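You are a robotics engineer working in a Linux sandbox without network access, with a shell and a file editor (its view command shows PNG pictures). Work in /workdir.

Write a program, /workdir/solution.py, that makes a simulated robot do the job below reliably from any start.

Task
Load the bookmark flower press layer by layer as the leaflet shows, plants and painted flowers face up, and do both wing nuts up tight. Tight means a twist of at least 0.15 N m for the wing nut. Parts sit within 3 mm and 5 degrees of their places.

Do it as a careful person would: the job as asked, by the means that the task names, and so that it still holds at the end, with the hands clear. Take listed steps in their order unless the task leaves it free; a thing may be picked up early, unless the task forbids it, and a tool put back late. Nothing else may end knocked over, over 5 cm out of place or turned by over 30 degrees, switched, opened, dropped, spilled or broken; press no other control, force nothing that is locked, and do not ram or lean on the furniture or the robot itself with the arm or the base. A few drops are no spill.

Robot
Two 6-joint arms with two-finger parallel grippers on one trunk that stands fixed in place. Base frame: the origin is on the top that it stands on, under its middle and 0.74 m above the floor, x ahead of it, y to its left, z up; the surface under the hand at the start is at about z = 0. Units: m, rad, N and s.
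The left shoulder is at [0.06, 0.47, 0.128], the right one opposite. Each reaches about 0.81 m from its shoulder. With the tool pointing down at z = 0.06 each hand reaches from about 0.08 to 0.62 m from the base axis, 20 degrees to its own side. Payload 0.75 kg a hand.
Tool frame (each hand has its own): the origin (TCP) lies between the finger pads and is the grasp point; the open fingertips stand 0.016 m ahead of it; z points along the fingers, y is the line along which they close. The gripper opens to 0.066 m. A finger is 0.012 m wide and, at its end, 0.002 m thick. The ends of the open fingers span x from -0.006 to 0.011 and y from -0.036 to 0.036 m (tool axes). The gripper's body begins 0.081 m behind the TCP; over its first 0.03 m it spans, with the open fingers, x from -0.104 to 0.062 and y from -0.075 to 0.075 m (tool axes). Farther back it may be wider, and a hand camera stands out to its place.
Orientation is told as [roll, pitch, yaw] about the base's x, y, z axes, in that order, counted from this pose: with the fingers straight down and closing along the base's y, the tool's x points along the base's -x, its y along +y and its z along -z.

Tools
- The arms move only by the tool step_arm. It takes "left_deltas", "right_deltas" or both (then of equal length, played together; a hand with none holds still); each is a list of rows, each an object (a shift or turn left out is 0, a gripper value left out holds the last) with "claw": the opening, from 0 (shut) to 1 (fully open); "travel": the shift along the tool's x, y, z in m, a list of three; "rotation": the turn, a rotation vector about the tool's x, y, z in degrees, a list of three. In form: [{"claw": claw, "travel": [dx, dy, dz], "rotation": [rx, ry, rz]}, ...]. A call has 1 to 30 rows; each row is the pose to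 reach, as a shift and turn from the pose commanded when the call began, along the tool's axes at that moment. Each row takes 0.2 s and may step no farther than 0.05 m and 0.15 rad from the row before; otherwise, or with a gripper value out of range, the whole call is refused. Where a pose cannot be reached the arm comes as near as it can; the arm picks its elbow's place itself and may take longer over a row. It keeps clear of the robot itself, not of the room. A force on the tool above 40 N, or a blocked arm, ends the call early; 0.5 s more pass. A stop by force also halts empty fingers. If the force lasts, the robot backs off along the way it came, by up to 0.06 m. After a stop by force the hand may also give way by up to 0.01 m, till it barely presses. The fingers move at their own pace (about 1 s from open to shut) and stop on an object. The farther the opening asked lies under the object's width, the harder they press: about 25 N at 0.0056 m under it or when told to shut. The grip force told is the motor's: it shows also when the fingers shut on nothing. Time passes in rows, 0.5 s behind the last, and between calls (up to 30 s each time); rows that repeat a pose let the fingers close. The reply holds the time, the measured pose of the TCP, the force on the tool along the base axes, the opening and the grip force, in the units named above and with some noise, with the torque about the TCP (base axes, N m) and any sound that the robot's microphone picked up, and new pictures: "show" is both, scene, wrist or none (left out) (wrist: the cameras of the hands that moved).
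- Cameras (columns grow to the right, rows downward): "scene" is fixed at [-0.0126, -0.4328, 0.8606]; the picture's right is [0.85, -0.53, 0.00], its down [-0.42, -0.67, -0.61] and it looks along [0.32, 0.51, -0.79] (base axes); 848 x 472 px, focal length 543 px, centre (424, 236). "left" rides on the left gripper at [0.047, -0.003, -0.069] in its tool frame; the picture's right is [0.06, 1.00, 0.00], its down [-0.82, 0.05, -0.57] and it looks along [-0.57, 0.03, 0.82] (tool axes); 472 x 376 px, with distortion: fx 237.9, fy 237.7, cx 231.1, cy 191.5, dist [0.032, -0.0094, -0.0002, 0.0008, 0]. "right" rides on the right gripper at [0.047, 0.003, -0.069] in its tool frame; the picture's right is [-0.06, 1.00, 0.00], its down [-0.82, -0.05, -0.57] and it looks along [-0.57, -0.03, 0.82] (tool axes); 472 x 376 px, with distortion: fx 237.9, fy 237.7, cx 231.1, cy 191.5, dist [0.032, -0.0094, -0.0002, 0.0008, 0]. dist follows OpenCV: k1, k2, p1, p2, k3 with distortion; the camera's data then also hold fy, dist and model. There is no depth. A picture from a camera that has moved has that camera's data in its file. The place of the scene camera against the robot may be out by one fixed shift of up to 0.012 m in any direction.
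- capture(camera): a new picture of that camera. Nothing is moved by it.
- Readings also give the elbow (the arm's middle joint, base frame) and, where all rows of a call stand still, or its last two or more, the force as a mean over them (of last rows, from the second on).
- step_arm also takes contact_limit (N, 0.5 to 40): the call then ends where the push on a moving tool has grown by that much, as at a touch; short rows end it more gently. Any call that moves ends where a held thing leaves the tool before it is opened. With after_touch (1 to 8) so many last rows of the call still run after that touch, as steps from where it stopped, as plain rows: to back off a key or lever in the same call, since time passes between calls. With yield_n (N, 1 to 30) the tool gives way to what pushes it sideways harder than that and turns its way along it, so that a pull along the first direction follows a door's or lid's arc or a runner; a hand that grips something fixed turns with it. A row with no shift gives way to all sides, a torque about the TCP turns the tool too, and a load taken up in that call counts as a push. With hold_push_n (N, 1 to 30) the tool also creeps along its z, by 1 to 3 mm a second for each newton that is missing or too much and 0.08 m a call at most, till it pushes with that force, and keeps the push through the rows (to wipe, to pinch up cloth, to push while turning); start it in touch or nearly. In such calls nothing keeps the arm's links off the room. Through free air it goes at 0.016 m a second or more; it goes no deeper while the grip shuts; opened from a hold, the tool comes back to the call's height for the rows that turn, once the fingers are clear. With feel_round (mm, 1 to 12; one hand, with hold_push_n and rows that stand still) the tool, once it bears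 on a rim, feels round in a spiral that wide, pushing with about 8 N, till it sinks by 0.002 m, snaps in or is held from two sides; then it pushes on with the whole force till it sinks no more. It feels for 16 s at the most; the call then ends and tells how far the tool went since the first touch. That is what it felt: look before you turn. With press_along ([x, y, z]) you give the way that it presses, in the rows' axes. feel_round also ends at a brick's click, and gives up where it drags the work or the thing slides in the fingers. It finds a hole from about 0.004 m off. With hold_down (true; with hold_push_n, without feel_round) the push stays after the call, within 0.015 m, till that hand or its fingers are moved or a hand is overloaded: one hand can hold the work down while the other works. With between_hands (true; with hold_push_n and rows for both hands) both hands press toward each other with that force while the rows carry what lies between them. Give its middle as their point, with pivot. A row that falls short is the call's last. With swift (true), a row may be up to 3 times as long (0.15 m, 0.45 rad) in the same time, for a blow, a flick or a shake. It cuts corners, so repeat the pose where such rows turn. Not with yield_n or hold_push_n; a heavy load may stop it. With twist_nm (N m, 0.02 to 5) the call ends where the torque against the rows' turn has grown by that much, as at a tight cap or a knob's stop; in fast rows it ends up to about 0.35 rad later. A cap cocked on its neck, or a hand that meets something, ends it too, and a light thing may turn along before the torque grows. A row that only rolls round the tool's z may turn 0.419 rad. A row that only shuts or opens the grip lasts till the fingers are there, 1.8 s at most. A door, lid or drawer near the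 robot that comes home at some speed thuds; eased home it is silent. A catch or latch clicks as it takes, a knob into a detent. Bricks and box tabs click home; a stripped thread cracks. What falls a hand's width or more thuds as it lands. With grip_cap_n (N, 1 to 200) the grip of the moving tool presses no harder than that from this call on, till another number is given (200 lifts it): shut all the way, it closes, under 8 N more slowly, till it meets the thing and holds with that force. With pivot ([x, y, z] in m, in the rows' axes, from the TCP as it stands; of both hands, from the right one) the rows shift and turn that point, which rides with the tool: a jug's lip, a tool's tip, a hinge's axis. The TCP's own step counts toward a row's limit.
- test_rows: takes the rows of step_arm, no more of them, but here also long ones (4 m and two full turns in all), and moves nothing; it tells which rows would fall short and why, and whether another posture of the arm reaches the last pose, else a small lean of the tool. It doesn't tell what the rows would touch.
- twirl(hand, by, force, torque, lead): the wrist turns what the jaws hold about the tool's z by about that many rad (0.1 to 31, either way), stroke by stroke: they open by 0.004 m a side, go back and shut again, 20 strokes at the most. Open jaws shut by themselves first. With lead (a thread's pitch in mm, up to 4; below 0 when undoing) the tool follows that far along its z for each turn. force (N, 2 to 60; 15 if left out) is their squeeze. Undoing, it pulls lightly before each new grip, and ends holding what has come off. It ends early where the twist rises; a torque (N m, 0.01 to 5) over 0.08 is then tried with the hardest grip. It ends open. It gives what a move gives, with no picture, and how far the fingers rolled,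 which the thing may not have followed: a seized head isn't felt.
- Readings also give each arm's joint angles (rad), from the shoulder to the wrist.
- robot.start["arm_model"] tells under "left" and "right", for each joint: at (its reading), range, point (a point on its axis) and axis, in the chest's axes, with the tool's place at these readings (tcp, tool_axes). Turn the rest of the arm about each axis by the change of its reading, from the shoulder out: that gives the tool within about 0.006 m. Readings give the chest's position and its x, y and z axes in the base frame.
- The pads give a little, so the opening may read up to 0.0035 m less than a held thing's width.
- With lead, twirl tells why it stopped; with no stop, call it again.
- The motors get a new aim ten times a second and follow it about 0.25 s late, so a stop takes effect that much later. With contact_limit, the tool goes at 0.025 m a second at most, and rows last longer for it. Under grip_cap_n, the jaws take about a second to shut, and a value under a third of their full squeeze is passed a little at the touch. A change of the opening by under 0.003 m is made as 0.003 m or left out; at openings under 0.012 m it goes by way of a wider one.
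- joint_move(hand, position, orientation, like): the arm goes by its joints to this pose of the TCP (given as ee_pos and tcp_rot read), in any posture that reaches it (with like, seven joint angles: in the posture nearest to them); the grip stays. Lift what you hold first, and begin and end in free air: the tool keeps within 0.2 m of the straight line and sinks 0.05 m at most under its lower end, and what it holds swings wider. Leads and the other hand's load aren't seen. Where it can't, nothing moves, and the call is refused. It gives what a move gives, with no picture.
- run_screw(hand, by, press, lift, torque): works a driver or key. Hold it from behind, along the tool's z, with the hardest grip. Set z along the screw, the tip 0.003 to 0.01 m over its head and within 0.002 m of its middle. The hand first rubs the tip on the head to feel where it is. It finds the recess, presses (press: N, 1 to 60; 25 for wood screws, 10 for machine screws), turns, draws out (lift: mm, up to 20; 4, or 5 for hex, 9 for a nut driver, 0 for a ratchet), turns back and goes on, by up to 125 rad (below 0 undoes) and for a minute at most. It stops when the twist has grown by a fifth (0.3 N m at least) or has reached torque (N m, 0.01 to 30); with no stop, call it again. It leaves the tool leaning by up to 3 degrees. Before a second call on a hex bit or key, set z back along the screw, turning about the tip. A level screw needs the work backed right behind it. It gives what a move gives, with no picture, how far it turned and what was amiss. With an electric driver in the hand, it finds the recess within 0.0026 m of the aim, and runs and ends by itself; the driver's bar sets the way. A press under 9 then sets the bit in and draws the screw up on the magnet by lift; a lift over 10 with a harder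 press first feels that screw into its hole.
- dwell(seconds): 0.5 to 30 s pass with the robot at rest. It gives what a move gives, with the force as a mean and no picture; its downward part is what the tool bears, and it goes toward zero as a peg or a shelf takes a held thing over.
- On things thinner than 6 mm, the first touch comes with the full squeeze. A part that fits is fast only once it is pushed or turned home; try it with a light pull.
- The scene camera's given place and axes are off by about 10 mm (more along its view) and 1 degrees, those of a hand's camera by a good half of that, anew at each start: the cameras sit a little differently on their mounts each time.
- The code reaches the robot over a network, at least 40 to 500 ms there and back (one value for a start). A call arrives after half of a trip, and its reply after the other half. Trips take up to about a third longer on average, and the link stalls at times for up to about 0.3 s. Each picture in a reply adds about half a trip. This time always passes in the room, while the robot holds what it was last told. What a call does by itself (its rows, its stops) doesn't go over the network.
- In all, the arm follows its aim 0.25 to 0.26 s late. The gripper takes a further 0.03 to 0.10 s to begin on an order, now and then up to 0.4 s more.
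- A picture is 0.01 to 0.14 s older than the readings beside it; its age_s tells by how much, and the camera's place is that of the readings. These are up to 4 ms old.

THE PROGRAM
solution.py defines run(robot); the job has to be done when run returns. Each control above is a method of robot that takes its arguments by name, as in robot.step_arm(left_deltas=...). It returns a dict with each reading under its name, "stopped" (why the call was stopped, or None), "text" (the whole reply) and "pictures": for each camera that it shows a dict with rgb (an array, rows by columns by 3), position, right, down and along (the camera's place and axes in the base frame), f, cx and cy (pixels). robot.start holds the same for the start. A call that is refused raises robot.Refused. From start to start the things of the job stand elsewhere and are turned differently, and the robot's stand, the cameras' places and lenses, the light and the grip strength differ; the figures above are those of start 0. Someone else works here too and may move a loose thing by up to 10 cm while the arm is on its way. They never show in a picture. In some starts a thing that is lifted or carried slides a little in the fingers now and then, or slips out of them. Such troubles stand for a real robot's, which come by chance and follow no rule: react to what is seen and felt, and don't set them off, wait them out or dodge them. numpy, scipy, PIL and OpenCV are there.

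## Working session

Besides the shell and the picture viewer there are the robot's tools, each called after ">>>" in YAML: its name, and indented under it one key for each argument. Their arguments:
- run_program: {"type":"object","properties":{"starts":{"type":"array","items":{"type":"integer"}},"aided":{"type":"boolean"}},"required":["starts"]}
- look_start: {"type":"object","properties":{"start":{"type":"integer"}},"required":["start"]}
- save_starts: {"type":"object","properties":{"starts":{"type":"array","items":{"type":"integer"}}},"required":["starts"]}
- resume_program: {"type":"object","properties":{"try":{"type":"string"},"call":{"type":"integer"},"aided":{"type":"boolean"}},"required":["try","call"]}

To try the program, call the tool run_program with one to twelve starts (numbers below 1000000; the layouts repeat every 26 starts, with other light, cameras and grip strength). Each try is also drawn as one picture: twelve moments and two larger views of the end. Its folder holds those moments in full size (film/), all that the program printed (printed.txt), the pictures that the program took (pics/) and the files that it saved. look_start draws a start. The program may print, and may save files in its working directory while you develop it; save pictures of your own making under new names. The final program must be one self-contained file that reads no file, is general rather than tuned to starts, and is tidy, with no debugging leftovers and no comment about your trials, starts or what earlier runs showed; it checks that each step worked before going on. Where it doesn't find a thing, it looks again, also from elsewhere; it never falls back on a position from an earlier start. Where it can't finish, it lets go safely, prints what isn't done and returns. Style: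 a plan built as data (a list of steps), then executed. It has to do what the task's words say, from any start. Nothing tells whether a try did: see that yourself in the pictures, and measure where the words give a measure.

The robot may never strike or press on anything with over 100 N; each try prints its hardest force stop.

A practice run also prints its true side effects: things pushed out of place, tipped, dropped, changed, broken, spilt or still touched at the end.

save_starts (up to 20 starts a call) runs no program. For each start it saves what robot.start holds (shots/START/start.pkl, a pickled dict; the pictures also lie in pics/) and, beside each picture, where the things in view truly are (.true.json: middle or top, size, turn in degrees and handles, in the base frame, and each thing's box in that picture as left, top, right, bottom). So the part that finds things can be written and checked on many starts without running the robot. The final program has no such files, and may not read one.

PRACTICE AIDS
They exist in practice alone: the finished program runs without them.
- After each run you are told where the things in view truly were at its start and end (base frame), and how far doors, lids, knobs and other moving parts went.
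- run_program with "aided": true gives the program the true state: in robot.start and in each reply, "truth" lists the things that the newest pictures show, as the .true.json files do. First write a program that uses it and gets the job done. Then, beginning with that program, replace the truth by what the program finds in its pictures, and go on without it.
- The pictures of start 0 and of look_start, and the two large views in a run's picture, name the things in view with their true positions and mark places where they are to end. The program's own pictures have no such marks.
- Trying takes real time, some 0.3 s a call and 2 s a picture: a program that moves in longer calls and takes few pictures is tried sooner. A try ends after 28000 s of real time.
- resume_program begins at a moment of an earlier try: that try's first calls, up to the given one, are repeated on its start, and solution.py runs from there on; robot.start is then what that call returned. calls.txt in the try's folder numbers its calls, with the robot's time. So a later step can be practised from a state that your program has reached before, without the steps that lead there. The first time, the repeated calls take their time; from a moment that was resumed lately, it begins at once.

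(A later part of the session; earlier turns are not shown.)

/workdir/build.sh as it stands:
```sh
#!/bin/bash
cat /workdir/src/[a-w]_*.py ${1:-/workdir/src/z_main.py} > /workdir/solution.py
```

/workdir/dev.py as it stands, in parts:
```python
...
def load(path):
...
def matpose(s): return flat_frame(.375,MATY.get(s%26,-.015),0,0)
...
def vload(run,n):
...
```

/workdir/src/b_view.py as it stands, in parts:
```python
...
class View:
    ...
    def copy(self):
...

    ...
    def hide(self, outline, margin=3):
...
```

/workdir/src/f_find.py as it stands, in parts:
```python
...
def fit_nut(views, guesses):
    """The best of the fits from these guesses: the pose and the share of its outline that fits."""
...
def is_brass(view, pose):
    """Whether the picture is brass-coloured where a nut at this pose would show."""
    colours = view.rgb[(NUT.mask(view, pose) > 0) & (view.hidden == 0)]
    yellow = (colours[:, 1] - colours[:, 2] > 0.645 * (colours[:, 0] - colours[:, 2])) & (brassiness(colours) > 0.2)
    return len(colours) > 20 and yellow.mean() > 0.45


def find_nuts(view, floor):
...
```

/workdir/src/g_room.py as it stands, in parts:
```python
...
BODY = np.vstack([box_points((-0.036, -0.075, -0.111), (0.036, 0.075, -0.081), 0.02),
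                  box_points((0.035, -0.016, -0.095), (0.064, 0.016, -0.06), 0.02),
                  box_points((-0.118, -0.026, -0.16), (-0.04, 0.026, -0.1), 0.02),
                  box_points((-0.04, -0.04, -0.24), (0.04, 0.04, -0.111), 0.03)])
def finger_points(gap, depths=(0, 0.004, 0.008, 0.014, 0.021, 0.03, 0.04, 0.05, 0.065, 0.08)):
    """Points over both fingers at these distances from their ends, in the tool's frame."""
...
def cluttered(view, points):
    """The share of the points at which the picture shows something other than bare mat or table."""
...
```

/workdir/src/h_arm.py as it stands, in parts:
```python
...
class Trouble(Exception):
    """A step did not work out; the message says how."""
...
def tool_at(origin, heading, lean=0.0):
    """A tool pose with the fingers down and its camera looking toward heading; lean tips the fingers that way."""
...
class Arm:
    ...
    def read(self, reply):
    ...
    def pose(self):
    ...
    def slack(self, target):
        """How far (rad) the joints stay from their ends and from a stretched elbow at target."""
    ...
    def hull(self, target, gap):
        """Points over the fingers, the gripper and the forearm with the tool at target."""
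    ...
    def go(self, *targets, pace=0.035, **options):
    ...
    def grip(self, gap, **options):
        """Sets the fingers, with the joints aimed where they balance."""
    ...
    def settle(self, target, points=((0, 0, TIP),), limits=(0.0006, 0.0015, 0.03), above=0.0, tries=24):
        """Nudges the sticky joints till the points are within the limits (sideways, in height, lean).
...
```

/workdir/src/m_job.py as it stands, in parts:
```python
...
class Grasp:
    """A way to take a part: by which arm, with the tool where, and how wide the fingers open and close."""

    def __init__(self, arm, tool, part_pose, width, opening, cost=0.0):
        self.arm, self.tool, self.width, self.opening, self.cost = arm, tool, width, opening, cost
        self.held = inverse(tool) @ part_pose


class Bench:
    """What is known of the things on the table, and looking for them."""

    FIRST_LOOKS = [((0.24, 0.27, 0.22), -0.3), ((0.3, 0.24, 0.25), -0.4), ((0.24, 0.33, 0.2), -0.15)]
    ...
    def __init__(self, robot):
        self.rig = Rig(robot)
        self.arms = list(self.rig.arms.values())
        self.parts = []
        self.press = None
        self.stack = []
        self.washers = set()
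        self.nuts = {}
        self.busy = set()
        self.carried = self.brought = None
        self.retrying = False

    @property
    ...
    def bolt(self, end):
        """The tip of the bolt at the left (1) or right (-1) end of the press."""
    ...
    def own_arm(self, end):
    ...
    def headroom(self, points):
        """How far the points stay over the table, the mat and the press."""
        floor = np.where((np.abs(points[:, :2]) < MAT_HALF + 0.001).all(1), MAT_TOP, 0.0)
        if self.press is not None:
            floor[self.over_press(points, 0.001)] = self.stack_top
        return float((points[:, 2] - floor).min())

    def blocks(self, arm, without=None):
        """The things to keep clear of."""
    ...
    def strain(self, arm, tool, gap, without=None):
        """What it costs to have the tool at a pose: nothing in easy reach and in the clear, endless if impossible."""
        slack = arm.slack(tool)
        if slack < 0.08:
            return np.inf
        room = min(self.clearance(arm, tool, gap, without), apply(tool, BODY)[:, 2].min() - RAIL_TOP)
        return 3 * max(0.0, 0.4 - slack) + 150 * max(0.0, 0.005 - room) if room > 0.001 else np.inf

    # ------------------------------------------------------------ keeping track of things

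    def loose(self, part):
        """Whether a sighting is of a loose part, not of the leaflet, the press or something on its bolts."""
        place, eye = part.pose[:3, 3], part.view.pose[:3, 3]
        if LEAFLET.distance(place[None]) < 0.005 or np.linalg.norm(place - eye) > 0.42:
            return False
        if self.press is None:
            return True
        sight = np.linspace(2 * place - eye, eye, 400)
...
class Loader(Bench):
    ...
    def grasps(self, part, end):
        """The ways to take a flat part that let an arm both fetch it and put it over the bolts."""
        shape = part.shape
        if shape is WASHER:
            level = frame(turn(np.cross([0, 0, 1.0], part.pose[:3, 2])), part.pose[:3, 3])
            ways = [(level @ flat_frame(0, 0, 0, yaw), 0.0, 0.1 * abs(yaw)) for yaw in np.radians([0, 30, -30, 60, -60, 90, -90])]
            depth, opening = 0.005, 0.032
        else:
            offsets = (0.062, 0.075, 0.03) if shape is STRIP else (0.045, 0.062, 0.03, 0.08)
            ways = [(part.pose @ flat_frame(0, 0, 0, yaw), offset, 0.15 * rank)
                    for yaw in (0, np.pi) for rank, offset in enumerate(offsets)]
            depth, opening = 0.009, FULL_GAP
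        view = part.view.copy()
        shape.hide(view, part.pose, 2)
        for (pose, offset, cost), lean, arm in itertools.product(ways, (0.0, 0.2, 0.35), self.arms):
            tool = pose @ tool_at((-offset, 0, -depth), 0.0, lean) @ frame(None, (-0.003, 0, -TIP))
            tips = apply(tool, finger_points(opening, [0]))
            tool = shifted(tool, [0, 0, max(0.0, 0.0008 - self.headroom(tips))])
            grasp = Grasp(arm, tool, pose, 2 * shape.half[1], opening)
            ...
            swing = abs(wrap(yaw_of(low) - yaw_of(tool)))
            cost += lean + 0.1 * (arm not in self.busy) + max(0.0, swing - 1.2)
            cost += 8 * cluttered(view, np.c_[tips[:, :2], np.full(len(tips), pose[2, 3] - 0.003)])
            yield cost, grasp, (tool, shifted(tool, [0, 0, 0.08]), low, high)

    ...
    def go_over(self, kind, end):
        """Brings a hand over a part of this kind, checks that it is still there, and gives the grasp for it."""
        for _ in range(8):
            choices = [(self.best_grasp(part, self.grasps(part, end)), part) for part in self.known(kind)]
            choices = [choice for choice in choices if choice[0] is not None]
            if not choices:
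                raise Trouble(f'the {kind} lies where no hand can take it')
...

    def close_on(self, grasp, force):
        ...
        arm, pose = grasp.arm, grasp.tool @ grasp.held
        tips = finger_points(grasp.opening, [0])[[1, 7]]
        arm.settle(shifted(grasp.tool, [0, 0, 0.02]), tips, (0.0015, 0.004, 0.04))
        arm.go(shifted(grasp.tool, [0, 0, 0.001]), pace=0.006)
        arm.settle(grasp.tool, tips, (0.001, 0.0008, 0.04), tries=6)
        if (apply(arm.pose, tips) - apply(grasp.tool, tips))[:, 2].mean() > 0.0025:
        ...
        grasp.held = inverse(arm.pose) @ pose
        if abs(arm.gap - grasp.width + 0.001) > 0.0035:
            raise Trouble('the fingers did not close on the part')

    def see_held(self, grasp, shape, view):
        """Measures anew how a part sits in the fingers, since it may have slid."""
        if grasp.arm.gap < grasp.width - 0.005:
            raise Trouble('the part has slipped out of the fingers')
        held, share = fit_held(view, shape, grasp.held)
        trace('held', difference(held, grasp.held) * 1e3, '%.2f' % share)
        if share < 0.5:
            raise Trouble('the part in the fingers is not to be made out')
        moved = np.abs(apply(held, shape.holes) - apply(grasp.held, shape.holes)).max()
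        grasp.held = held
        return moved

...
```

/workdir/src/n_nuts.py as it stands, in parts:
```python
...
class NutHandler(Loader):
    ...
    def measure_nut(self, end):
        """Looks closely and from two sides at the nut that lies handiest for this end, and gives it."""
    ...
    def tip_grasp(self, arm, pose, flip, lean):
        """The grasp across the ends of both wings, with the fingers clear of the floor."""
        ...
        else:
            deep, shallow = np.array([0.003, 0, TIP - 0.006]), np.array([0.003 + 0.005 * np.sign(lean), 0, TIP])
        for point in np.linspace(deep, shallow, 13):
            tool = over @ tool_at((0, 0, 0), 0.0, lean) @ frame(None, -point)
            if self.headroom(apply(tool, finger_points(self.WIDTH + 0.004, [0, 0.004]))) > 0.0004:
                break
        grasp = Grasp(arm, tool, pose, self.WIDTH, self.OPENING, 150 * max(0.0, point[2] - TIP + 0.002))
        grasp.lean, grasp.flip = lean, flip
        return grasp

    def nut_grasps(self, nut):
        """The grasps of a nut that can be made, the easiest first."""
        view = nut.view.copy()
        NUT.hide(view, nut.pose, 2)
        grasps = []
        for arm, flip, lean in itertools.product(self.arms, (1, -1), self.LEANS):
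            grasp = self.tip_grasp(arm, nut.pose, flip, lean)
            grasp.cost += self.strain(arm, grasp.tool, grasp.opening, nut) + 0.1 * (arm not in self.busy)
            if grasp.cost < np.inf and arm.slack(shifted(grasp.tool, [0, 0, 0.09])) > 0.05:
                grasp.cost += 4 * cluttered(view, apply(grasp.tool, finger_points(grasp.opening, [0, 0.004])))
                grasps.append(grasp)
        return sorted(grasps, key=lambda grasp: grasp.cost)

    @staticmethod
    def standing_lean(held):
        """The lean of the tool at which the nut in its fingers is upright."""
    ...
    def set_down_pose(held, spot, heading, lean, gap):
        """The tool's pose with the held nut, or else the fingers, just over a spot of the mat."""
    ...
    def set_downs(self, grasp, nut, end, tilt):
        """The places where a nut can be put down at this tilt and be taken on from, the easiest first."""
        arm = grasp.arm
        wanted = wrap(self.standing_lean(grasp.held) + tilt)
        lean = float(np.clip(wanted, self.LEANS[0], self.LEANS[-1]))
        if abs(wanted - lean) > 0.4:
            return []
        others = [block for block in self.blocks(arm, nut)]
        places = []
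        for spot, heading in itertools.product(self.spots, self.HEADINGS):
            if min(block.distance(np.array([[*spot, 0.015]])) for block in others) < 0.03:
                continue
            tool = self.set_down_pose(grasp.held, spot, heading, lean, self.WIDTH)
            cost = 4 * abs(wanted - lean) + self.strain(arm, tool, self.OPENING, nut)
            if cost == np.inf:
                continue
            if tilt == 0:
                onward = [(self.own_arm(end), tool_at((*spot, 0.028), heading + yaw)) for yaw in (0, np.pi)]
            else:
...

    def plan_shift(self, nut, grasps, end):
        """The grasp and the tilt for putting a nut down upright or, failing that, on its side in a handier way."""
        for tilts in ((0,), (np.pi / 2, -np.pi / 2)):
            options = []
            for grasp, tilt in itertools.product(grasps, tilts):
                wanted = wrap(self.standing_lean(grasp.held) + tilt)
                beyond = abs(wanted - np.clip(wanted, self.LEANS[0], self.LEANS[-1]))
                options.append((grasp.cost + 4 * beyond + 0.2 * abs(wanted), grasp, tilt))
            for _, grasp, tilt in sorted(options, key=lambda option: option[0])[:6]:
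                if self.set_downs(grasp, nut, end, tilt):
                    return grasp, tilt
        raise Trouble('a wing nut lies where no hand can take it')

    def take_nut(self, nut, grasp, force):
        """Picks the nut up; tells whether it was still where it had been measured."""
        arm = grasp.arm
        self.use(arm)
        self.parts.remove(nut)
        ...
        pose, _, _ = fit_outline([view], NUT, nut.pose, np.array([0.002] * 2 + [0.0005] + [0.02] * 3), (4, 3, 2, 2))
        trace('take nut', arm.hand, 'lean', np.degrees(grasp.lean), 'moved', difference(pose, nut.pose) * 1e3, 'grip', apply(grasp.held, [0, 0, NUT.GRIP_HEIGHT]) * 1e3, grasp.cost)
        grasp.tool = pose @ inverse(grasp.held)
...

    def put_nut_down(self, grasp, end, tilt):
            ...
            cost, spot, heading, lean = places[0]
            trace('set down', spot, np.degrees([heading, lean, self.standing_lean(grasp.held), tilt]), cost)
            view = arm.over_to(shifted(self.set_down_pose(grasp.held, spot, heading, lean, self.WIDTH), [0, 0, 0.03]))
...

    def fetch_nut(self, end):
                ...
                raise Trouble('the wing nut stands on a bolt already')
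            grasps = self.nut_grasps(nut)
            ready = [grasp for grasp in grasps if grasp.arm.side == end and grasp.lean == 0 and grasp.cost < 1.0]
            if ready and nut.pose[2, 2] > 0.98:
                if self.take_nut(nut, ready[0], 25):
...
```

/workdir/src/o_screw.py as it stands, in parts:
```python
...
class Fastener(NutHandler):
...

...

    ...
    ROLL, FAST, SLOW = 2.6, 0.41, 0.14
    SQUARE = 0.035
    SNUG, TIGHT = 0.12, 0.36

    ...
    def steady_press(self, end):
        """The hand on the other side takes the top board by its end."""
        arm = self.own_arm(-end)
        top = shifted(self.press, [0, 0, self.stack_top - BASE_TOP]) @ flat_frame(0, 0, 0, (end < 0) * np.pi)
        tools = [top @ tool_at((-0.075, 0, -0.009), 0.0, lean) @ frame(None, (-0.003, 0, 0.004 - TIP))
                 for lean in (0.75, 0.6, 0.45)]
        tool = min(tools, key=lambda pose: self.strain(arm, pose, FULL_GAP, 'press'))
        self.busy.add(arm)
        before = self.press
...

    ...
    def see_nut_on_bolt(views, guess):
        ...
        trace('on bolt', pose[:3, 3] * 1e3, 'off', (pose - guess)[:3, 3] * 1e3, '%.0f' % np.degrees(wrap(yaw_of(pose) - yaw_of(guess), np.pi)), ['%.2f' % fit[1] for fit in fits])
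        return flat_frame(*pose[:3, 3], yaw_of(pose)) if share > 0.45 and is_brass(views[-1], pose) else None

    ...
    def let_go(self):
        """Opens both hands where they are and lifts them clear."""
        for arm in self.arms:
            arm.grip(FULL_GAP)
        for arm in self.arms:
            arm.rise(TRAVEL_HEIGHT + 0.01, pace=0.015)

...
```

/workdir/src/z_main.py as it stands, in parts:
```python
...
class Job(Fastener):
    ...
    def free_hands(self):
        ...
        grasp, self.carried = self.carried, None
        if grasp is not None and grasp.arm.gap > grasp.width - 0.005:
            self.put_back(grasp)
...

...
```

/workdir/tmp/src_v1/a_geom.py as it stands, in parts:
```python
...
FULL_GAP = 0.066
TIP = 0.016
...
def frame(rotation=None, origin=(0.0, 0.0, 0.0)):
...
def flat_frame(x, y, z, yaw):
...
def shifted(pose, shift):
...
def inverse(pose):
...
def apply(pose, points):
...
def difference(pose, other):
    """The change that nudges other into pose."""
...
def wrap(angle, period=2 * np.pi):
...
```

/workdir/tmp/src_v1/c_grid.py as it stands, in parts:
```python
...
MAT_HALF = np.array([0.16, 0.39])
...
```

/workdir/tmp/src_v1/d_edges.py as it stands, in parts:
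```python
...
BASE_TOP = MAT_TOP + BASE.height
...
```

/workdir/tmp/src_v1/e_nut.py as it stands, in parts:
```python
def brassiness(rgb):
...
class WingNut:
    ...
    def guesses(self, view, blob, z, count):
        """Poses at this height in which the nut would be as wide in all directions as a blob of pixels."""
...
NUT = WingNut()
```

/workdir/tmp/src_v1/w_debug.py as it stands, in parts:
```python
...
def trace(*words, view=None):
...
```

View /workdir/tmp/a.png

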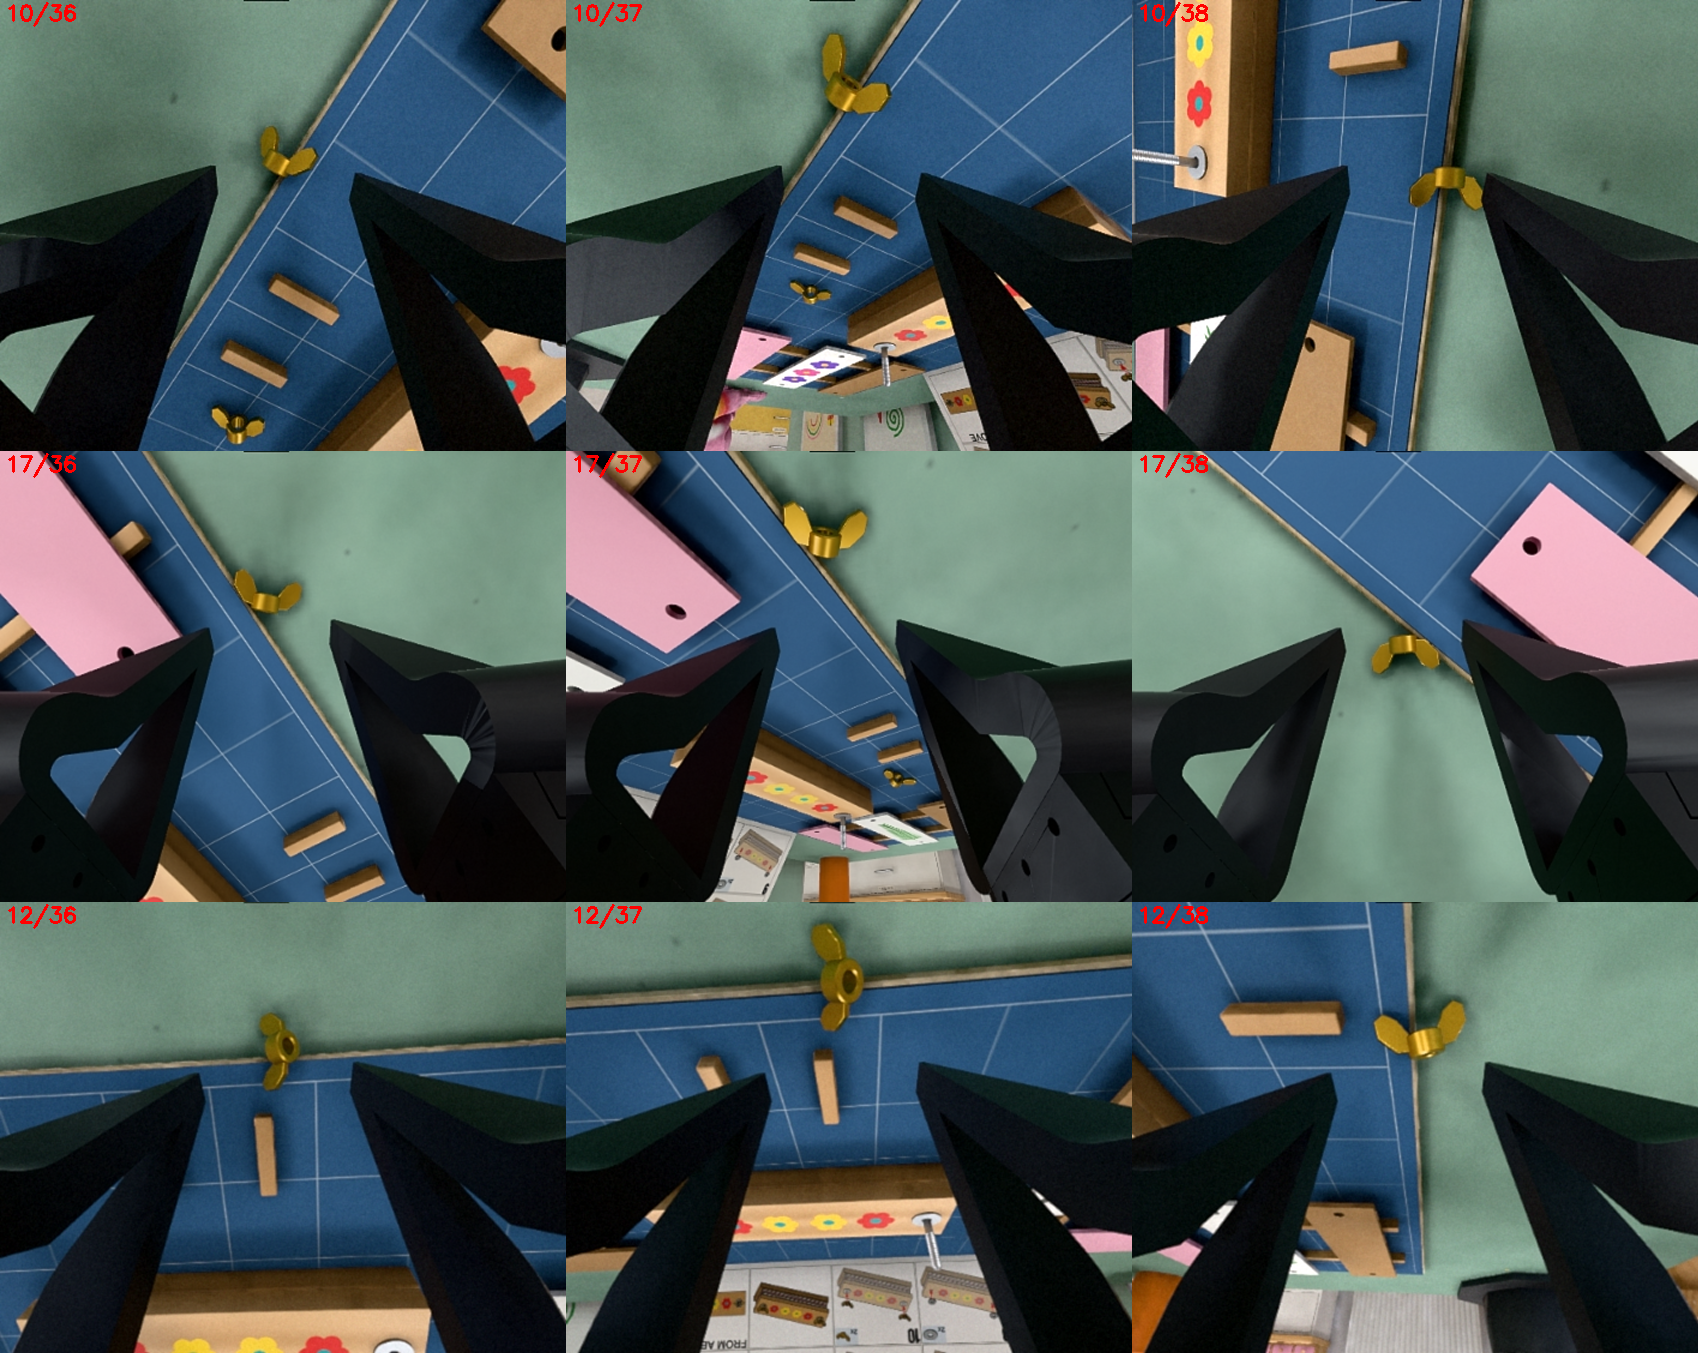

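```bash
cd /workdir; cat > fake.py <<'E'
from dev import *
class FakeRobot:
    class Refused(Exception): pass
    def __init__(self,s): self.start=pickle.load(open('/workdir/shots/%d/start.pkl'%s,'rb'))
def fake(s,cls=None):
    job=(cls or Fastener)(FakeRobot(s))
    for arm in job.arms: arm.place=inverse(matpose(s))
    job.press=flat_frame(-.015,0,BASE_TOP,np.pi/2)
    return job
E
cat > t.py <<'E'
from fake import *
from scipy.spatial import cKDTree
for s in (1,0,14):
  for dx,dy,dyaw in ((0,0,0),(.03,0,.2),(-.03,0,-.2),(0,.05,0),(0,-.05,0)):
    job=fake(s); job.stack=['card']*6+['top board']; job.press=flat_frame(-.015+dx,dy,BASE_TOP,np.pi/2+dyaw)
    out=[]
    for end in (-1,1):
        arm=job.own_arm(-end); turner=job.own_arm(end)
        top = shifted(job.press, [0, 0, job.stack_top - BASE_TOP]) @ flat_frame(0, 0, 0, (end < 0) * np.pi)
        sweep=np.vstack([apply(tool_at((*job.bolt(end)[:2],z),h),BODY) for h in np.arange(0,6.3,.1) for z in (.08,.087)])
        T=cKDTree(sweep)
        for lean in (.85,.75,.6,.45):
            tool=top @ tool_at((-0.075, 0, -0.009), 0.0, lean) @ frame(None, (-0.003, 0, 0.004 - TIP))
            d=min(T.query(arm.hull(shifted(tool,[0,0,h]),FULL_GAP))[0].min() for h in (0,.035))
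            out.append('%.2f: s%.2f d%2.0f z%2.0f'%(lean,min(arm.slack(tool),arm.slack(shifted(tool,[0,0,.05]))),d*1e3,apply(tool,BODY)[:,2].min()*1e3))
    print(s,dx,dy,' | '.join(out))
E
python t.py
```

```text
1 0 0 0.85: s0.40 d42 z51 | 0.75: s0.39 d25 z60 | 0.60: s0.44 d 3 z74 | 0.45: s0.55 d 3 z87 | 0.85: s0.43 d42 z51 | 0.75: s0.41 d25 z60 | 0.60: s0.44 d 2 z74 | 0.45: s0.53 d 2 z87
1 0.03 0 0.85: s0.22 d42 z51 | 0.75: s0.22 d25 z60 | 0.60: s0.32 d 3 z74 | 0.45: s0.48 d 3 z87 | 0.85: s0.69 d42 z51 | 0.75: s0.67 d25 z60 | 0.60: s0.68 d 2 z74 | 0.45: s0.73 d 2 z87
1 -0.03 0 0.85: s0.56 d42 z51 | 0.75: s0.54 d25 z60 | 0.60: s0.56 d 3 z74 | 0.45: s0.63 d 3 z87 | 0.85: s0.17 d42 z51 | 0.75: s0.14 d25 z60 | 0.60: s0.21 d 2 z74 | 0.45: s0.36 d 2 z87
1 0 0.05 0.85: s0.46 d42 z51 | 0.75: s0.43 d25 z60 | 0.60: s0.45 d 3 z74 | 0.45: s0.52 d 3 z87 | 0.85: s0.38 d42 z51 | 0.75: s0.38 d25 z60 | 0.60: s0.44 d 2 z74 | 0.45: s0.56 d 2 z87
1 0 -0.05 0.85: s0.35 d42 z51 | 0.75: s0.37 d25 z60 | 0.60: s0.45 d 3 z74 | 0.45: s0.59 d 3 z87 | 0.85: s0.50 d42 z51 | 0.75: s0.46 d25 z60 | 0.60: s0.46 d 2 z74 | 0.45: s0.52 d 2 z87
0 0 0 0.85: s0.46 d42 z51 | 0.75: s0.43 d25 z60 | 0.60: s0.45 d 3 z74 | 0.45: s0.52 d 3 z87 | 0.85: s0.38 d42 z51 | 0.75: s0.38 d25 z60 | 0.60: s0.44 d 2 z74 | 0.45: s0.56 d 2 z87
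0 0.03 0 0.85: s0.29 d42 z51 | 0.75: s0.27 d25 z60 | 0.60: s0.32 d 3 z74 | 0.45: s0.45 d 3 z87 | 0.85: s0.65 d42 z51 | 0.75: s0.65 d25 z60 | 0.60: s0.65 d 2 z74 | 0.45: s0.63 d 2 z87
0 -0.03 0 0.85: s0.61 d42 z51 | 0.75: s0.58 d25 z60 | 0.60: s0.57 d 3 z74 | 0.45: s0.61 d 3 z87 | 0.85: s0.10 d42 z51 | 0.75: s0.10 d25 z60 | 0.60: s0.22 d 2 z74 | 0.45: s0.40 d 2 z87
0 0 0.05 0.85: s0.53 d42 z51 | 0.75: s0.49 d25 z60 | 0.60: s0.48 d 3 z74 | 0.45: s0.52 d 3 z87 | 0.85: s0.34 d42 z51 | 0.75: s0.37 d25 z60 | 0.60: s0.47 d 2 z74 | 0.45: s0.62 d 2 z87
0 0 -0.05 0.85: s0.40 d42 z51 | 0.75: s0.39 d25 z60 | 0.60: s0.44 d 3 z74 | 0.45: s0.55 d 3 z87 | 0.85: s0.43 d42 z51 | 0.75: s0.41 d25 z60 | 0.60: s0.44 d 2 z74 | 0.45: s0.53 d 2 z87
14 0 0 0.85: s0.53 d42 z51 | 0.75: s0.49 d25 z60 | 0.60: s0.48 d 3 z74 | 0.45: s0.52 d 3 z87 | 0.85: s0.34 d42 z51 | 0.75: s0.37 d25 z60 | 0.60: s0.47 d 2 z74 | 0.45: s0.62 d 2 z87
14 0.03 0 0.85: s0.37 d42 z51 | 0.75: s0.33 d25 z60 | 0.60: s0.35 d 3 z74 | 0.45: s0.44 d 3 z87 | 0.85: s0.56 d42 z51 | 0.75: s0.56 d25 z60 | 0.60: s0.54 d 2 z74 | 0.45: s0.49 d 2 z87
14 -0.03 0 0.85: s0.68 d42 z51 | 0.75: s0.63 d25 z60 | 0.60: s0.60 d 3 z74 | 0.45: s0.61 d 3 z87 | 0.85: s0.05 d42 z51 | 0.75: s0.09 d25 z60 | 0.60: s0.26 d 2 z74 | 0.45: s0.47 d 2 z87
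14 0 0.05 0.85: s0.61 d42 z51 | 0.75: s0.56 d25 z60 | 0.60: s0.53 d 3 z74 | 0.45: s0.54 d 3 z87 | 0.85: s0.33 d42 z51 | 0.75: s0.38 d25 z60 | 0.60: s0.52 d 2 z74 | 0.45: s0.50 d 2 z87
14 0 -0.05 0.85: s0.46 d42 z51 | 0.75: s0.43 d25 z60 | 0.60: s0.45 d 3 z74 | 0.45: s0.52 d 3 z87 | 0.85: s0.38 d42 z51 | 0.75: s0.38 d25 z60 | 0.60: s0.44 d 2 z74 | 0.45: s0.56 d 2 z87
```

```bash
cd /workdir; python - <<'E'
import re
def sub(path, old, new, count=1):
    s=open(path).read()
    assert s.count(old)>=1, (path, old)
    assert count!=1 or s.count(old)==1, (path, old, s.count(old))
    open(path,'w').write(s.replace(old,new))

sub('src/o_screw.py', '''        """The hand on the other side takes the top board by its end."""
''', '''        """The hand on the other side takes the top board by its end, leaning out of the turning hand's sweep."""
''')
sub('src/o_screw.py', '''        tools = [top @ tool_at((-0.075, 0, -0.009), 0.0, lean) @ frame(None, (-0.003, 0, 0.004 - TIP))
                 for lean in (0.75, 0.6, 0.45)]
        tool = min(tools, key=lambda pose: self.strain(arm, pose, FULL_GAP, 'press'))
''', '''        tool = top @ tool_at((-0.075, 0, -0.009), 0.0, 0.8) @ frame(None, (-0.003, 0, 0.004 - TIP))
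''')
sub('src/o_screw.py', 'SQUARE = 0.035', 'SQUARE = 0.05')
sub('src/o_screw.py', "if share > 0.45 and is_brass(views[-1], pose) else None", "if share > 0.75 or share > 0.45 and is_brass(views[-1], pose) else None")
sub('src/f_find.py', '''    yellow = (colours[:, 1] - colours[:, 2] > 0.645 * (colours[:, 0] - colours[:, 2])) & (brassiness(colours) > 0.2)
''', '''    least = np.where(brassiness(colours) > 0.6, 0.57, 0.645)
    yellow = (colours[:, 1] - colours[:, 2] > least * (colours[:, 0] - colours[:, 2])) & (brassiness(colours) > 0.2)
''')
sub('src/m_job.py', '''    """A way to take a part: by which arm, with the tool where, and how wide the fingers open and close."""

    def __init__(self, arm, tool, part_pose, width, opening, cost=0.0):
        self.arm, self.tool, self.width, self.opening, self.cost = arm, tool, width, opening, cost
''', '''    """A way to take a part: by which arm, with the tool where, and how wide the fingers open and close.

    play is how far from that width the fingers may come to rest on the part.
    """

    def __init__(self, arm, tool, part_pose, width, opening, cost=0.0, play=0.0035):
        self.arm, self.tool, self.width, self.opening, self.cost, self.play = arm, tool, width, opening, cost, play
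''')
sub('src/m_job.py', '''        self.held = inverse(tool) @ part_pose
''', '''        self.held = inverse(tool) @ part_pose

    @property
    def holds(self):
        return abs(self.arm.gap - self.width + 0.001) < self.play
''')
sub('src/m_job.py', '''        if abs(arm.gap - grasp.width + 0.001) > 0.0035:
''', '''        if not grasp.holds:
''')
sub('src/m_job.py', '''        if grasp.arm.gap < grasp.width - 0.005:
''', '''        if not grasp.holds:
''')
sub('src/z_main.py', "grasp is not None and grasp.arm.gap > grasp.width - 0.005", "grasp is not None and grasp.holds")
sub('src/m_job.py', "(np.abs(points[:, :2]) < MAT_HALF + 0.001).all(1)", "(np.abs(points[:, :2]) < MAT_HALF + 0.002).all(1)")

sub('src/n_nuts.py', '''        for point in np.linspace(deep, shallow, 13):
            tool = over @ tool_at((0, 0, 0), 0.0, lean) @ frame(None, -point)
            if self.headroom(apply(tool, finger_points(self.WIDTH + 0.004, [0, 0.004]))) > 0.0004:
                break
        grasp = Grasp(arm, tool, pose, self.WIDTH, self.OPENING, 150 * max(0.0, point[2] - TIP + 0.002))
        grasp.lean, grasp.flip = lean, flip
        return grasp
''', '''        fingers = np.vstack([finger_points(gap, [0, 0.004]) for gap in (self.WIDTH, self.OPENING)])
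        for point in np.linspace(deep, shallow, 13):
            tool = over @ tool_at((0, 0, 0), 0.0, lean) @ frame(None, -point)
            room = self.headroom(apply(tool, fingers))
            if room > 0.0004:
                break
        cost = 150 * max(0.0, point[2] - TIP + 0.002) if room > -0.0005 and abs(slope) < 0.5 else np.inf
        grasp = Grasp(arm, tool, pose, self.WIDTH, self.OPENING, cost)
        grasp.lean = lean
        return grasp

    def pinch(self, arm, pose, heading, aside):
        """A grasp from straight above that takes a nut anyhow, as deep down by its hub as the floor allows."""
        hub = apply(pose, [0, 0, 0.004])
        tool = tool_at(hub, heading) @ frame(None, (aside - 0.003, 0, -TIP))
        across = apply(inverse(tool) @ pose, NUT.points)[:, 1]
        width = np.ptp(across)
        tool = tool @ frame(None, (0, across.min() + width / 2, 0))
        fingers = np.vstack([finger_points(gap, [0, 0.004]) for gap in np.linspace(0.01, width + 0.012, 5)])
        lift = 0.0008 - self.headroom(apply(tool, fingers))
        cost = 300 * max(0.0, lift + 0.004) + 60 * abs(aside) + 0.5 * abs(tool[:3, 1] @ pose[:3, 0])
        grasp = Grasp(arm, shifted(tool, [0, 0, lift]), pose, width / 2 + 0.004, width + 0.012, cost, width / 2 + 0.001)
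        grasp.lean = 0.0
        return grasp
''')
sub('src/n_nuts.py', '''    def nut_grasps(self, nut):
        """The grasps of a nut that can be made, the easiest first."""
        view = nut.view.copy()
        NUT.hide(view, nut.pose, 2)
        grasps = []
        for arm, flip, lean in itertools.product(self.arms, (1, -1), self.LEANS):
            grasp = self.tip_grasp(arm, nut.pose, flip, lean)
            grasp.cost += self.strain(arm, grasp.tool, grasp.opening, nut) + 0.1 * (arm not in self.busy)
            if grasp.cost < np.inf and arm.slack(shifted(grasp.tool, [0, 0, 0.09])) > 0.05:
                grasp.cost += 4 * cluttered(view, apply(grasp.tool, finger_points(grasp.opening, [0, 0.004])))
                grasps.append(grasp)
        return sorted(grasps, key=lambda grasp: grasp.cost)
''', '''    def possible(self, nut, grasps):
        """Those of the grasps of a nut that can be made, the easiest first."""
        views = [view.copy() for view in nut.views]
        for view in views:
            NUT.hide(view, nut.pose, 2)
        kept = []
        for grasp in sorted(grasps, key=lambda grasp: grasp.cost)[:60]:
            arm, fingers = grasp.arm, apply(grasp.tool, finger_points(grasp.opening + 0.002, [0, 0.004]))
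            if grasp.cost < np.inf and arm.slack(shifted(grasp.tool, [0, 0, 0.09])) > 0.05:
                grasp.cost += self.strain(arm, grasp.tool, grasp.opening, nut) + 0.1 * (arm not in self.busy)
                grasp.cost += 4 * min(cluttered(view, fingers) for view in views)
                kept += [grasp] * int(grasp.cost < np.inf)
        return sorted(kept, key=lambda grasp: grasp.cost)
''')
E
grep -n "flip" src/*.py
```

```text
src/n_nuts.py:45:    def tip_grasp(self, arm, pose, flip, lean):
src/n_nuts.py:47:        slope = np.arcsin(flip * pose[2, 0])
src/n_nuts.py:49:        over = flat_frame(*apply(pose, [0, 0, NUT.GRIP_HEIGHT]), yaw_of(pose) - flip * np.pi / 2)
src/n_nuts.py:128:                onward = [(arm, way.tool) for flip in (1, -1) for steep in self.LEANS[[0, -1]]
src/n_nuts.py:129:                          for way in [self.tip_grasp(arm, lying, flip, steep)]
```

```bash
cd /workdir; grep -h "take nut" runs/01[5-9]*/trace.txt runs/020*/trace.txt | awk '{print $5,$7,$NF}' | sort -k3 -n | awk '{printf "%s %.0f %.2f; ", $1,$2,$3}'; echo; cat > ed.py <<'E'
def sub(path, old, new, count=1):
    s=open(path).read()
    assert s.count(old)>=1, (path, old)
    assert count!=1 or s.count(old)==1, (path, old, s.count(old))
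    open(path,'w').write(s.replace(old,new))
E
python - <<'E'
from ed import sub
sub('src/m_job.py', '''    play is how far from that width the fingers may come to rest on the part.
    """

    def __init__(self, arm, tool, part_pose, width, opening, cost=0.0, play=0.0035):
        self.arm, self.tool, self.width, self.opening, self.cost, self.play = arm, tool, width, opening, cost, play
''', '''    Without a width, the part may come to sit in the fingers anyhow.
    """

    def __init__(self, arm, tool, part_pose, width, opening, cost=0.0):
        self.arm, self.tool, self.width, self.opening, self.cost = arm, tool, width, opening, cost
''')
sub('src/m_job.py', '''        return abs(self.arm.gap - self.width + 0.001) < self.play
''', '''        return abs(self.arm.gap - self.width + 0.001) < 0.0035 if self.width else self.arm.gap > 0.0015
''')
sub('src/m_job.py', '''        if share < 0.5:
            raise Trouble('the part in the fingers is not to be made out')
''', '''        if share < 0.5:
            if grasp.width:
                raise Trouble('the part in the fingers is not to be made out')
            return 0.0
''')
sub('src/m_job.py', '''        self.carried = self.brought = None
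''', '''        self.carried = self.brought = None
        self.missed = []
''')
sub('src/m_job.py', '''    # ------------------------------------------------------------ keeping track of things
''', '''    def misgivings(self, tool):
        """What it costs to try a grasp like one that has missed."""
        return sum(1.0 for pose in self.missed if (np.abs(difference(tool, pose)) < [0.008] * 3 + [0.15] * 3).all())

    # ------------------------------------------------------------ keeping track of things
''')
sub('src/m_job.py', '''            cost += lean + 0.1 * (arm not in self.busy) + max(0.0, swing - 1.2)
''', '''            cost += lean + 0.1 * (arm not in self.busy) + max(0.0, swing - 1.2) + self.misgivings(tool)
''')
sub('src/m_job.py', '''        tips = finger_points(grasp.opening, [0])[[1, 7]]
        arm.settle(shifted(grasp.tool, [0, 0, 0.02]), tips, (0.0015, 0.004, 0.04))
''', '''        tips = finger_points(grasp.opening, [0])[[1, 7]]
        self.missed.append(grasp.tool)
        arm.settle(shifted(grasp.tool, [0, 0, 0.02]), tips, (0.0015, 0.004, 0.04))
''')
sub('src/m_job.py', '''            raise Trouble('the fingers did not close on the part')
''', '''            raise Trouble('the fingers did not close on the part')
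        self.missed.pop()
''')
sub('src/n_nuts.py', '''        grasp = Grasp(arm, shifted(tool, [0, 0, lift]), pose, width / 2 + 0.004, width + 0.012, cost, width / 2 + 0.001)
        grasp.lean = 0.0
        return grasp
''', '''        return Grasp(arm, shifted(tool, [0, 0, lift]), pose, None, width + 0.012, cost)
''')
sub('src/n_nuts.py', '''        grasp = Grasp(arm, tool, pose, self.WIDTH, self.OPENING, cost)
        grasp.lean = lean
        return grasp
''', '''        return Grasp(arm, tool, pose, self.WIDTH, self.OPENING, cost)
''')
sub('src/n_nuts.py', '''                grasp.cost += 4 * min(cluttered(view, fingers) for view in views)
''', '''                grasp.cost += 2 * sum(cluttered(view, fingers) for view in views) + self.misgivings(grasp.tool)
''')
sub('src/n_nuts.py', '''        """The places where a nut can be put down at this tilt and be taken on from, the easiest first."""
        arm = grasp.arm
        wanted = wrap(self.standing_lean(grasp.held) + tilt)
''', '''        """The places where a nut can be put down at this tilt (None: anyhow) and be taken on from, the easiest first."""
        arm = grasp.arm
        wanted = 0.0 if tilt is None else wrap(self.standing_lean(grasp.held) + tilt)
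''')
sub('src/n_nuts.py', '''        others = [block for block in self.blocks(arm, nut)]
        places = []
''', '''        others, places = self.blocks(arm, nut), []
''')
sub('src/n_nuts.py', '''            if tilt == 0:
''', '''            if not tilt:
''')
sub('src/n_nuts.py', '''    def plan_shift(self, nut, grasps, end):
        """The grasp and the tilt for putting a nut down upright or, failing that, on its side in a handier way."""
        for tilts in ((0,), (np.pi / 2, -np.pi / 2)):
            options = []
            for grasp, tilt in itertools.product(grasps, tilts):
                wanted = wrap(self.standing_lean(grasp.held) + tilt)
                beyond = abs(wanted - np.clip(wanted, self.LEANS[0], self.LEANS[-1]))
                options.append((grasp.cost + 4 * beyond + 0.2 * abs(wanted), grasp, tilt))
            for _, grasp, tilt in sorted(options, key=lambda option: option[0])[:6]:
                if self.set_downs(grasp, nut, end, tilt):
                    return grasp, tilt
        raise Trouble('a wing nut lies where no hand can take it')
''', '''    def plan_shift(self, nut, grasps, end):
        """The grasp and the tilt for putting a nut down: upright, else on its side in a handier way, else anyhow."""
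        options = []
        for grasp, tilt in itertools.product(grasps, (0, np.pi / 2, -np.pi / 2)):
            wanted = wrap(self.standing_lean(grasp.held) + tilt)
            beyond = abs(wanted - np.clip(wanted, self.LEANS[0], self.LEANS[-1]))
            if beyond < 0.4:
                options.append((grasp.cost + 2 * beyond + 0.2 * abs(wanted) + 0.8 * (tilt != 0), grasp, tilt))
        ways = itertools.product(self.arms, np.radians(np.arange(0, 360, 15)), (0, -0.003, 0.003))
        pinches = self.possible(nut, [self.pinch(arm, nut.pose, heading, aside) for arm, heading, aside in ways])
        options += [(grasp.cost + 1.5, grasp, None) for grasp in pinches]
        for cost, grasp, tilt in sorted(options, key=lambda option: option[0])[:12]:
            if self.set_downs(grasp, nut, end, tilt):
                trace('plan', '%.2f' % cost, tilt, 'pinch %.2f' % pinches[0].cost if pinches else None)
                return grasp, tilt
        raise Trouble('a wing nut lies where no hand can take it')
''')
sub('src/n_nuts.py', "'lean', np.degrees(grasp.lean), ", "'lean %.0f' % np.degrees(np.arcsin(grasp.tool[2, 0])), ")
sub('src/n_nuts.py', "np.degrees([heading, lean, self.standing_lean(grasp.held), tilt]), cost)", "np.degrees([heading, lean, self.standing_lean(grasp.held)]), tilt, cost)")
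sub('src/n_nuts.py', '''            places = self.set_downs(grasp, None, end, tilt) or self.set_downs(grasp, None, end, np.pi / 2) \\
                or self.set_downs(grasp, None, end, -np.pi / 2)
''', '''            places = self.set_downs(grasp, None, end, tilt) or self.set_downs(grasp, None, end, None)
''')
sub('src/n_nuts.py', '''            tool = self.set_down_pose(grasp.held, spot, heading, lean, self.WIDTH)
            arm.go(''', '''            tool = self.set_down_pose(grasp.held, spot, heading, lean, self.WIDTH)
            tool[2, 3] += 0.0 if grasp.width else 0.002
            arm.go(''')
sub('src/n_nuts.py', '''        for _ in range(8):
            nut = self.measure_nut(end)
''', '''        for _ in range(10):
            nut = self.measure_nut(end)
''')
sub('src/n_nuts.py', '''            grasps = self.nut_grasps(nut)
            ready = [grasp for grasp in grasps if grasp.arm.side == end and grasp.lean == 0 and grasp.cost < 1.0]
''', '''            ways = itertools.product(self.arms, (1, -1), self.LEANS)
            grasps = self.possible(nut, [self.tip_grasp(arm, nut.pose, flip, lean) for arm, flip, lean in ways])
            ready = [grasp for grasp in grasps if grasp.arm.side == end and grasp.tool[2, 2] < -0.98 and grasp.cost < 1.0]
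''')
E
sed -n '/def pinch/,/^    @staticmethod/p' src/n_nuts.py
```

```text
left 0 0.00; left 0 0.00; left 0 0.00; left 0 0.00; left 0 0.00; left 0 0.00; left 15 0.00; left 15 0.00; right 0 0.00; right 0 0.00; right 0 0.00; right 38 0.00; right 0 0.10; right -38 0.14; left -38 0.17; left -38 0.21; right -38 0.22; right 15 0.30; left 46 0.36; left -38 0.48; right 0 0.50; left -30 0.63; left 0 0.67; right -15 0.67; right 0 0.67; right 15 0.67; left -30 0.74; left -38 0.89; right 15 0.93; left -30 0.99; right -38 1.60; right -30 1.90; 
    def pinch(self, arm, pose, heading, aside):
        """A grasp from straight above that takes a nut anyhow, as deep down by its hub as the floor allows."""
        hub = apply(pose, [0, 0, 0.004])
        tool = tool_at(hub, heading) @ frame(None, (aside - 0.003, 0, -TIP))
        across = apply(inverse(tool) @ pose, NUT.points)[:, 1]
        width = np.ptp(across)
        tool = tool @ frame(None, (0, across.min() + width / 2, 0))
        fingers = np.vstack([finger_points(gap, [0, 0.004]) for gap in np.linspace(0.01, width + 0.012, 5)])
        lift = 0.0008 - self.headroom(apply(tool, fingers))
        cost = 300 * max(0.0, lift + 0.004) + 60 * abs(aside) + 0.5 * abs(tool[:3, 1] @ pose[:3, 0])
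        return Grasp(arm, shifted(tool, [0, 0, lift]), pose, None, width + 0.012, cost)

    def possible(self, nut, grasps):
        """Those of the grasps of a nut that can be made, the easiest first."""
        views = [view.copy() for view in nut.views]
        for view in views:
            NUT.hide(view, nut.pose, 2)
        kept = []
        for grasp in sorted(grasps, key=lambda grasp: grasp.cost)[:60]:
            arm, fingers = grasp.arm, apply(grasp.tool, finger_points(grasp.opening + 0.002, [0, 0.004]))
            if grasp.cost < np.inf and arm.slack(shifted(grasp.tool, [0, 0, 0.09])) > 0.05:
                grasp.cost += self.strain(arm, grasp.tool, grasp.opening, nut) + 0.1 * (arm not in self.busy)
                grasp.cost += 2 * sum(cluttered(view, fingers) for view in views) + self.misgivings(grasp.tool)
                kept += [grasp] * int(grasp.cost < np.inf)
        return sorted(kept, key=lambda grasp: grasp.cost)

    @staticmethod
```

```bash
cd /workdir; python - <<'E'
from ed import sub
sub('src/o_screw.py', '''        for arm in self.arms:
            arm.grip(FULL_GAP)
''', '''        for arm in self.arms:
            arm.sag = arm.SAG.copy()
            arm.grip(FULL_GAP)
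''')
E
cat > t.py <<'E'
from fake import *
import time,re
for s,ns,end in ((10,(36,37),1),(17,(36,37),-1),(12,(36,37),1)):
    job=fake(s); job.stack=['card']*6+['top board']; job.spots=list(job.SPOTS)
    views=[vload('runs/020_start%d'%s,n) for n in ns]
    sight=[min(find_nuts(v,.0125),key=lambda p:np.linalg.norm(p.middle-v.tool[:3,3])) for v in views]
    nut=sight[1]; nut.views=views
    nut.pose,_=fit_nut(views,[g for x in sight for g in [x.pose]+x.guesses[:4]])
    job.parts=[nut]
    t=time.time()
    ways = itertools.product(job.arms, (1, -1), job.LEANS)
    grasps = job.possible(nut, [job.tip_grasp(arm, nut.pose, flip, lean) for arm, flip, lean in ways])
    g,tilt=job.plan_shift(nut,grasps,end)
    print(s,[round(x.cost,2) for x in grasps][:6],'->',g.arm.hand,g.width,tilt,round(g.cost,2),'open',round(g.opening*1e3),'tip',apply(g.tool,[0.003,0,TIP])*1e3,'hub',apply(nut.pose,[0,0,.004])*1e3,'closing',g.tool[:3,1],'%.1fs'%(time.time()-t))
E
python t.py
```

```text
10 [] -> left None None 0.3 open 35 tip [-162.2115   81.3395    8.8   ] hub [-164.5573   77.2766   12.8078] closing [-0.5   -0.866  0.   ] 3.5s
17 [] -> right None None 0.63 open 40 tip [-170.4316 -160.6287    0.8   ] hub [-167.4316 -155.3506    6.8903] closing [-0. -1.  0.] 3.6s
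12 [] -> left None None 0.33 open 35 tip [-161.806    31.1534    8.8   ] hub [-163.9665   34.8954   13.6196] closing [-0.5    0.866  0.   ] 3.5s
```

```bash
cd /workdir; ./build.sh; python -c "import solution"
```

```text
(no output)
```

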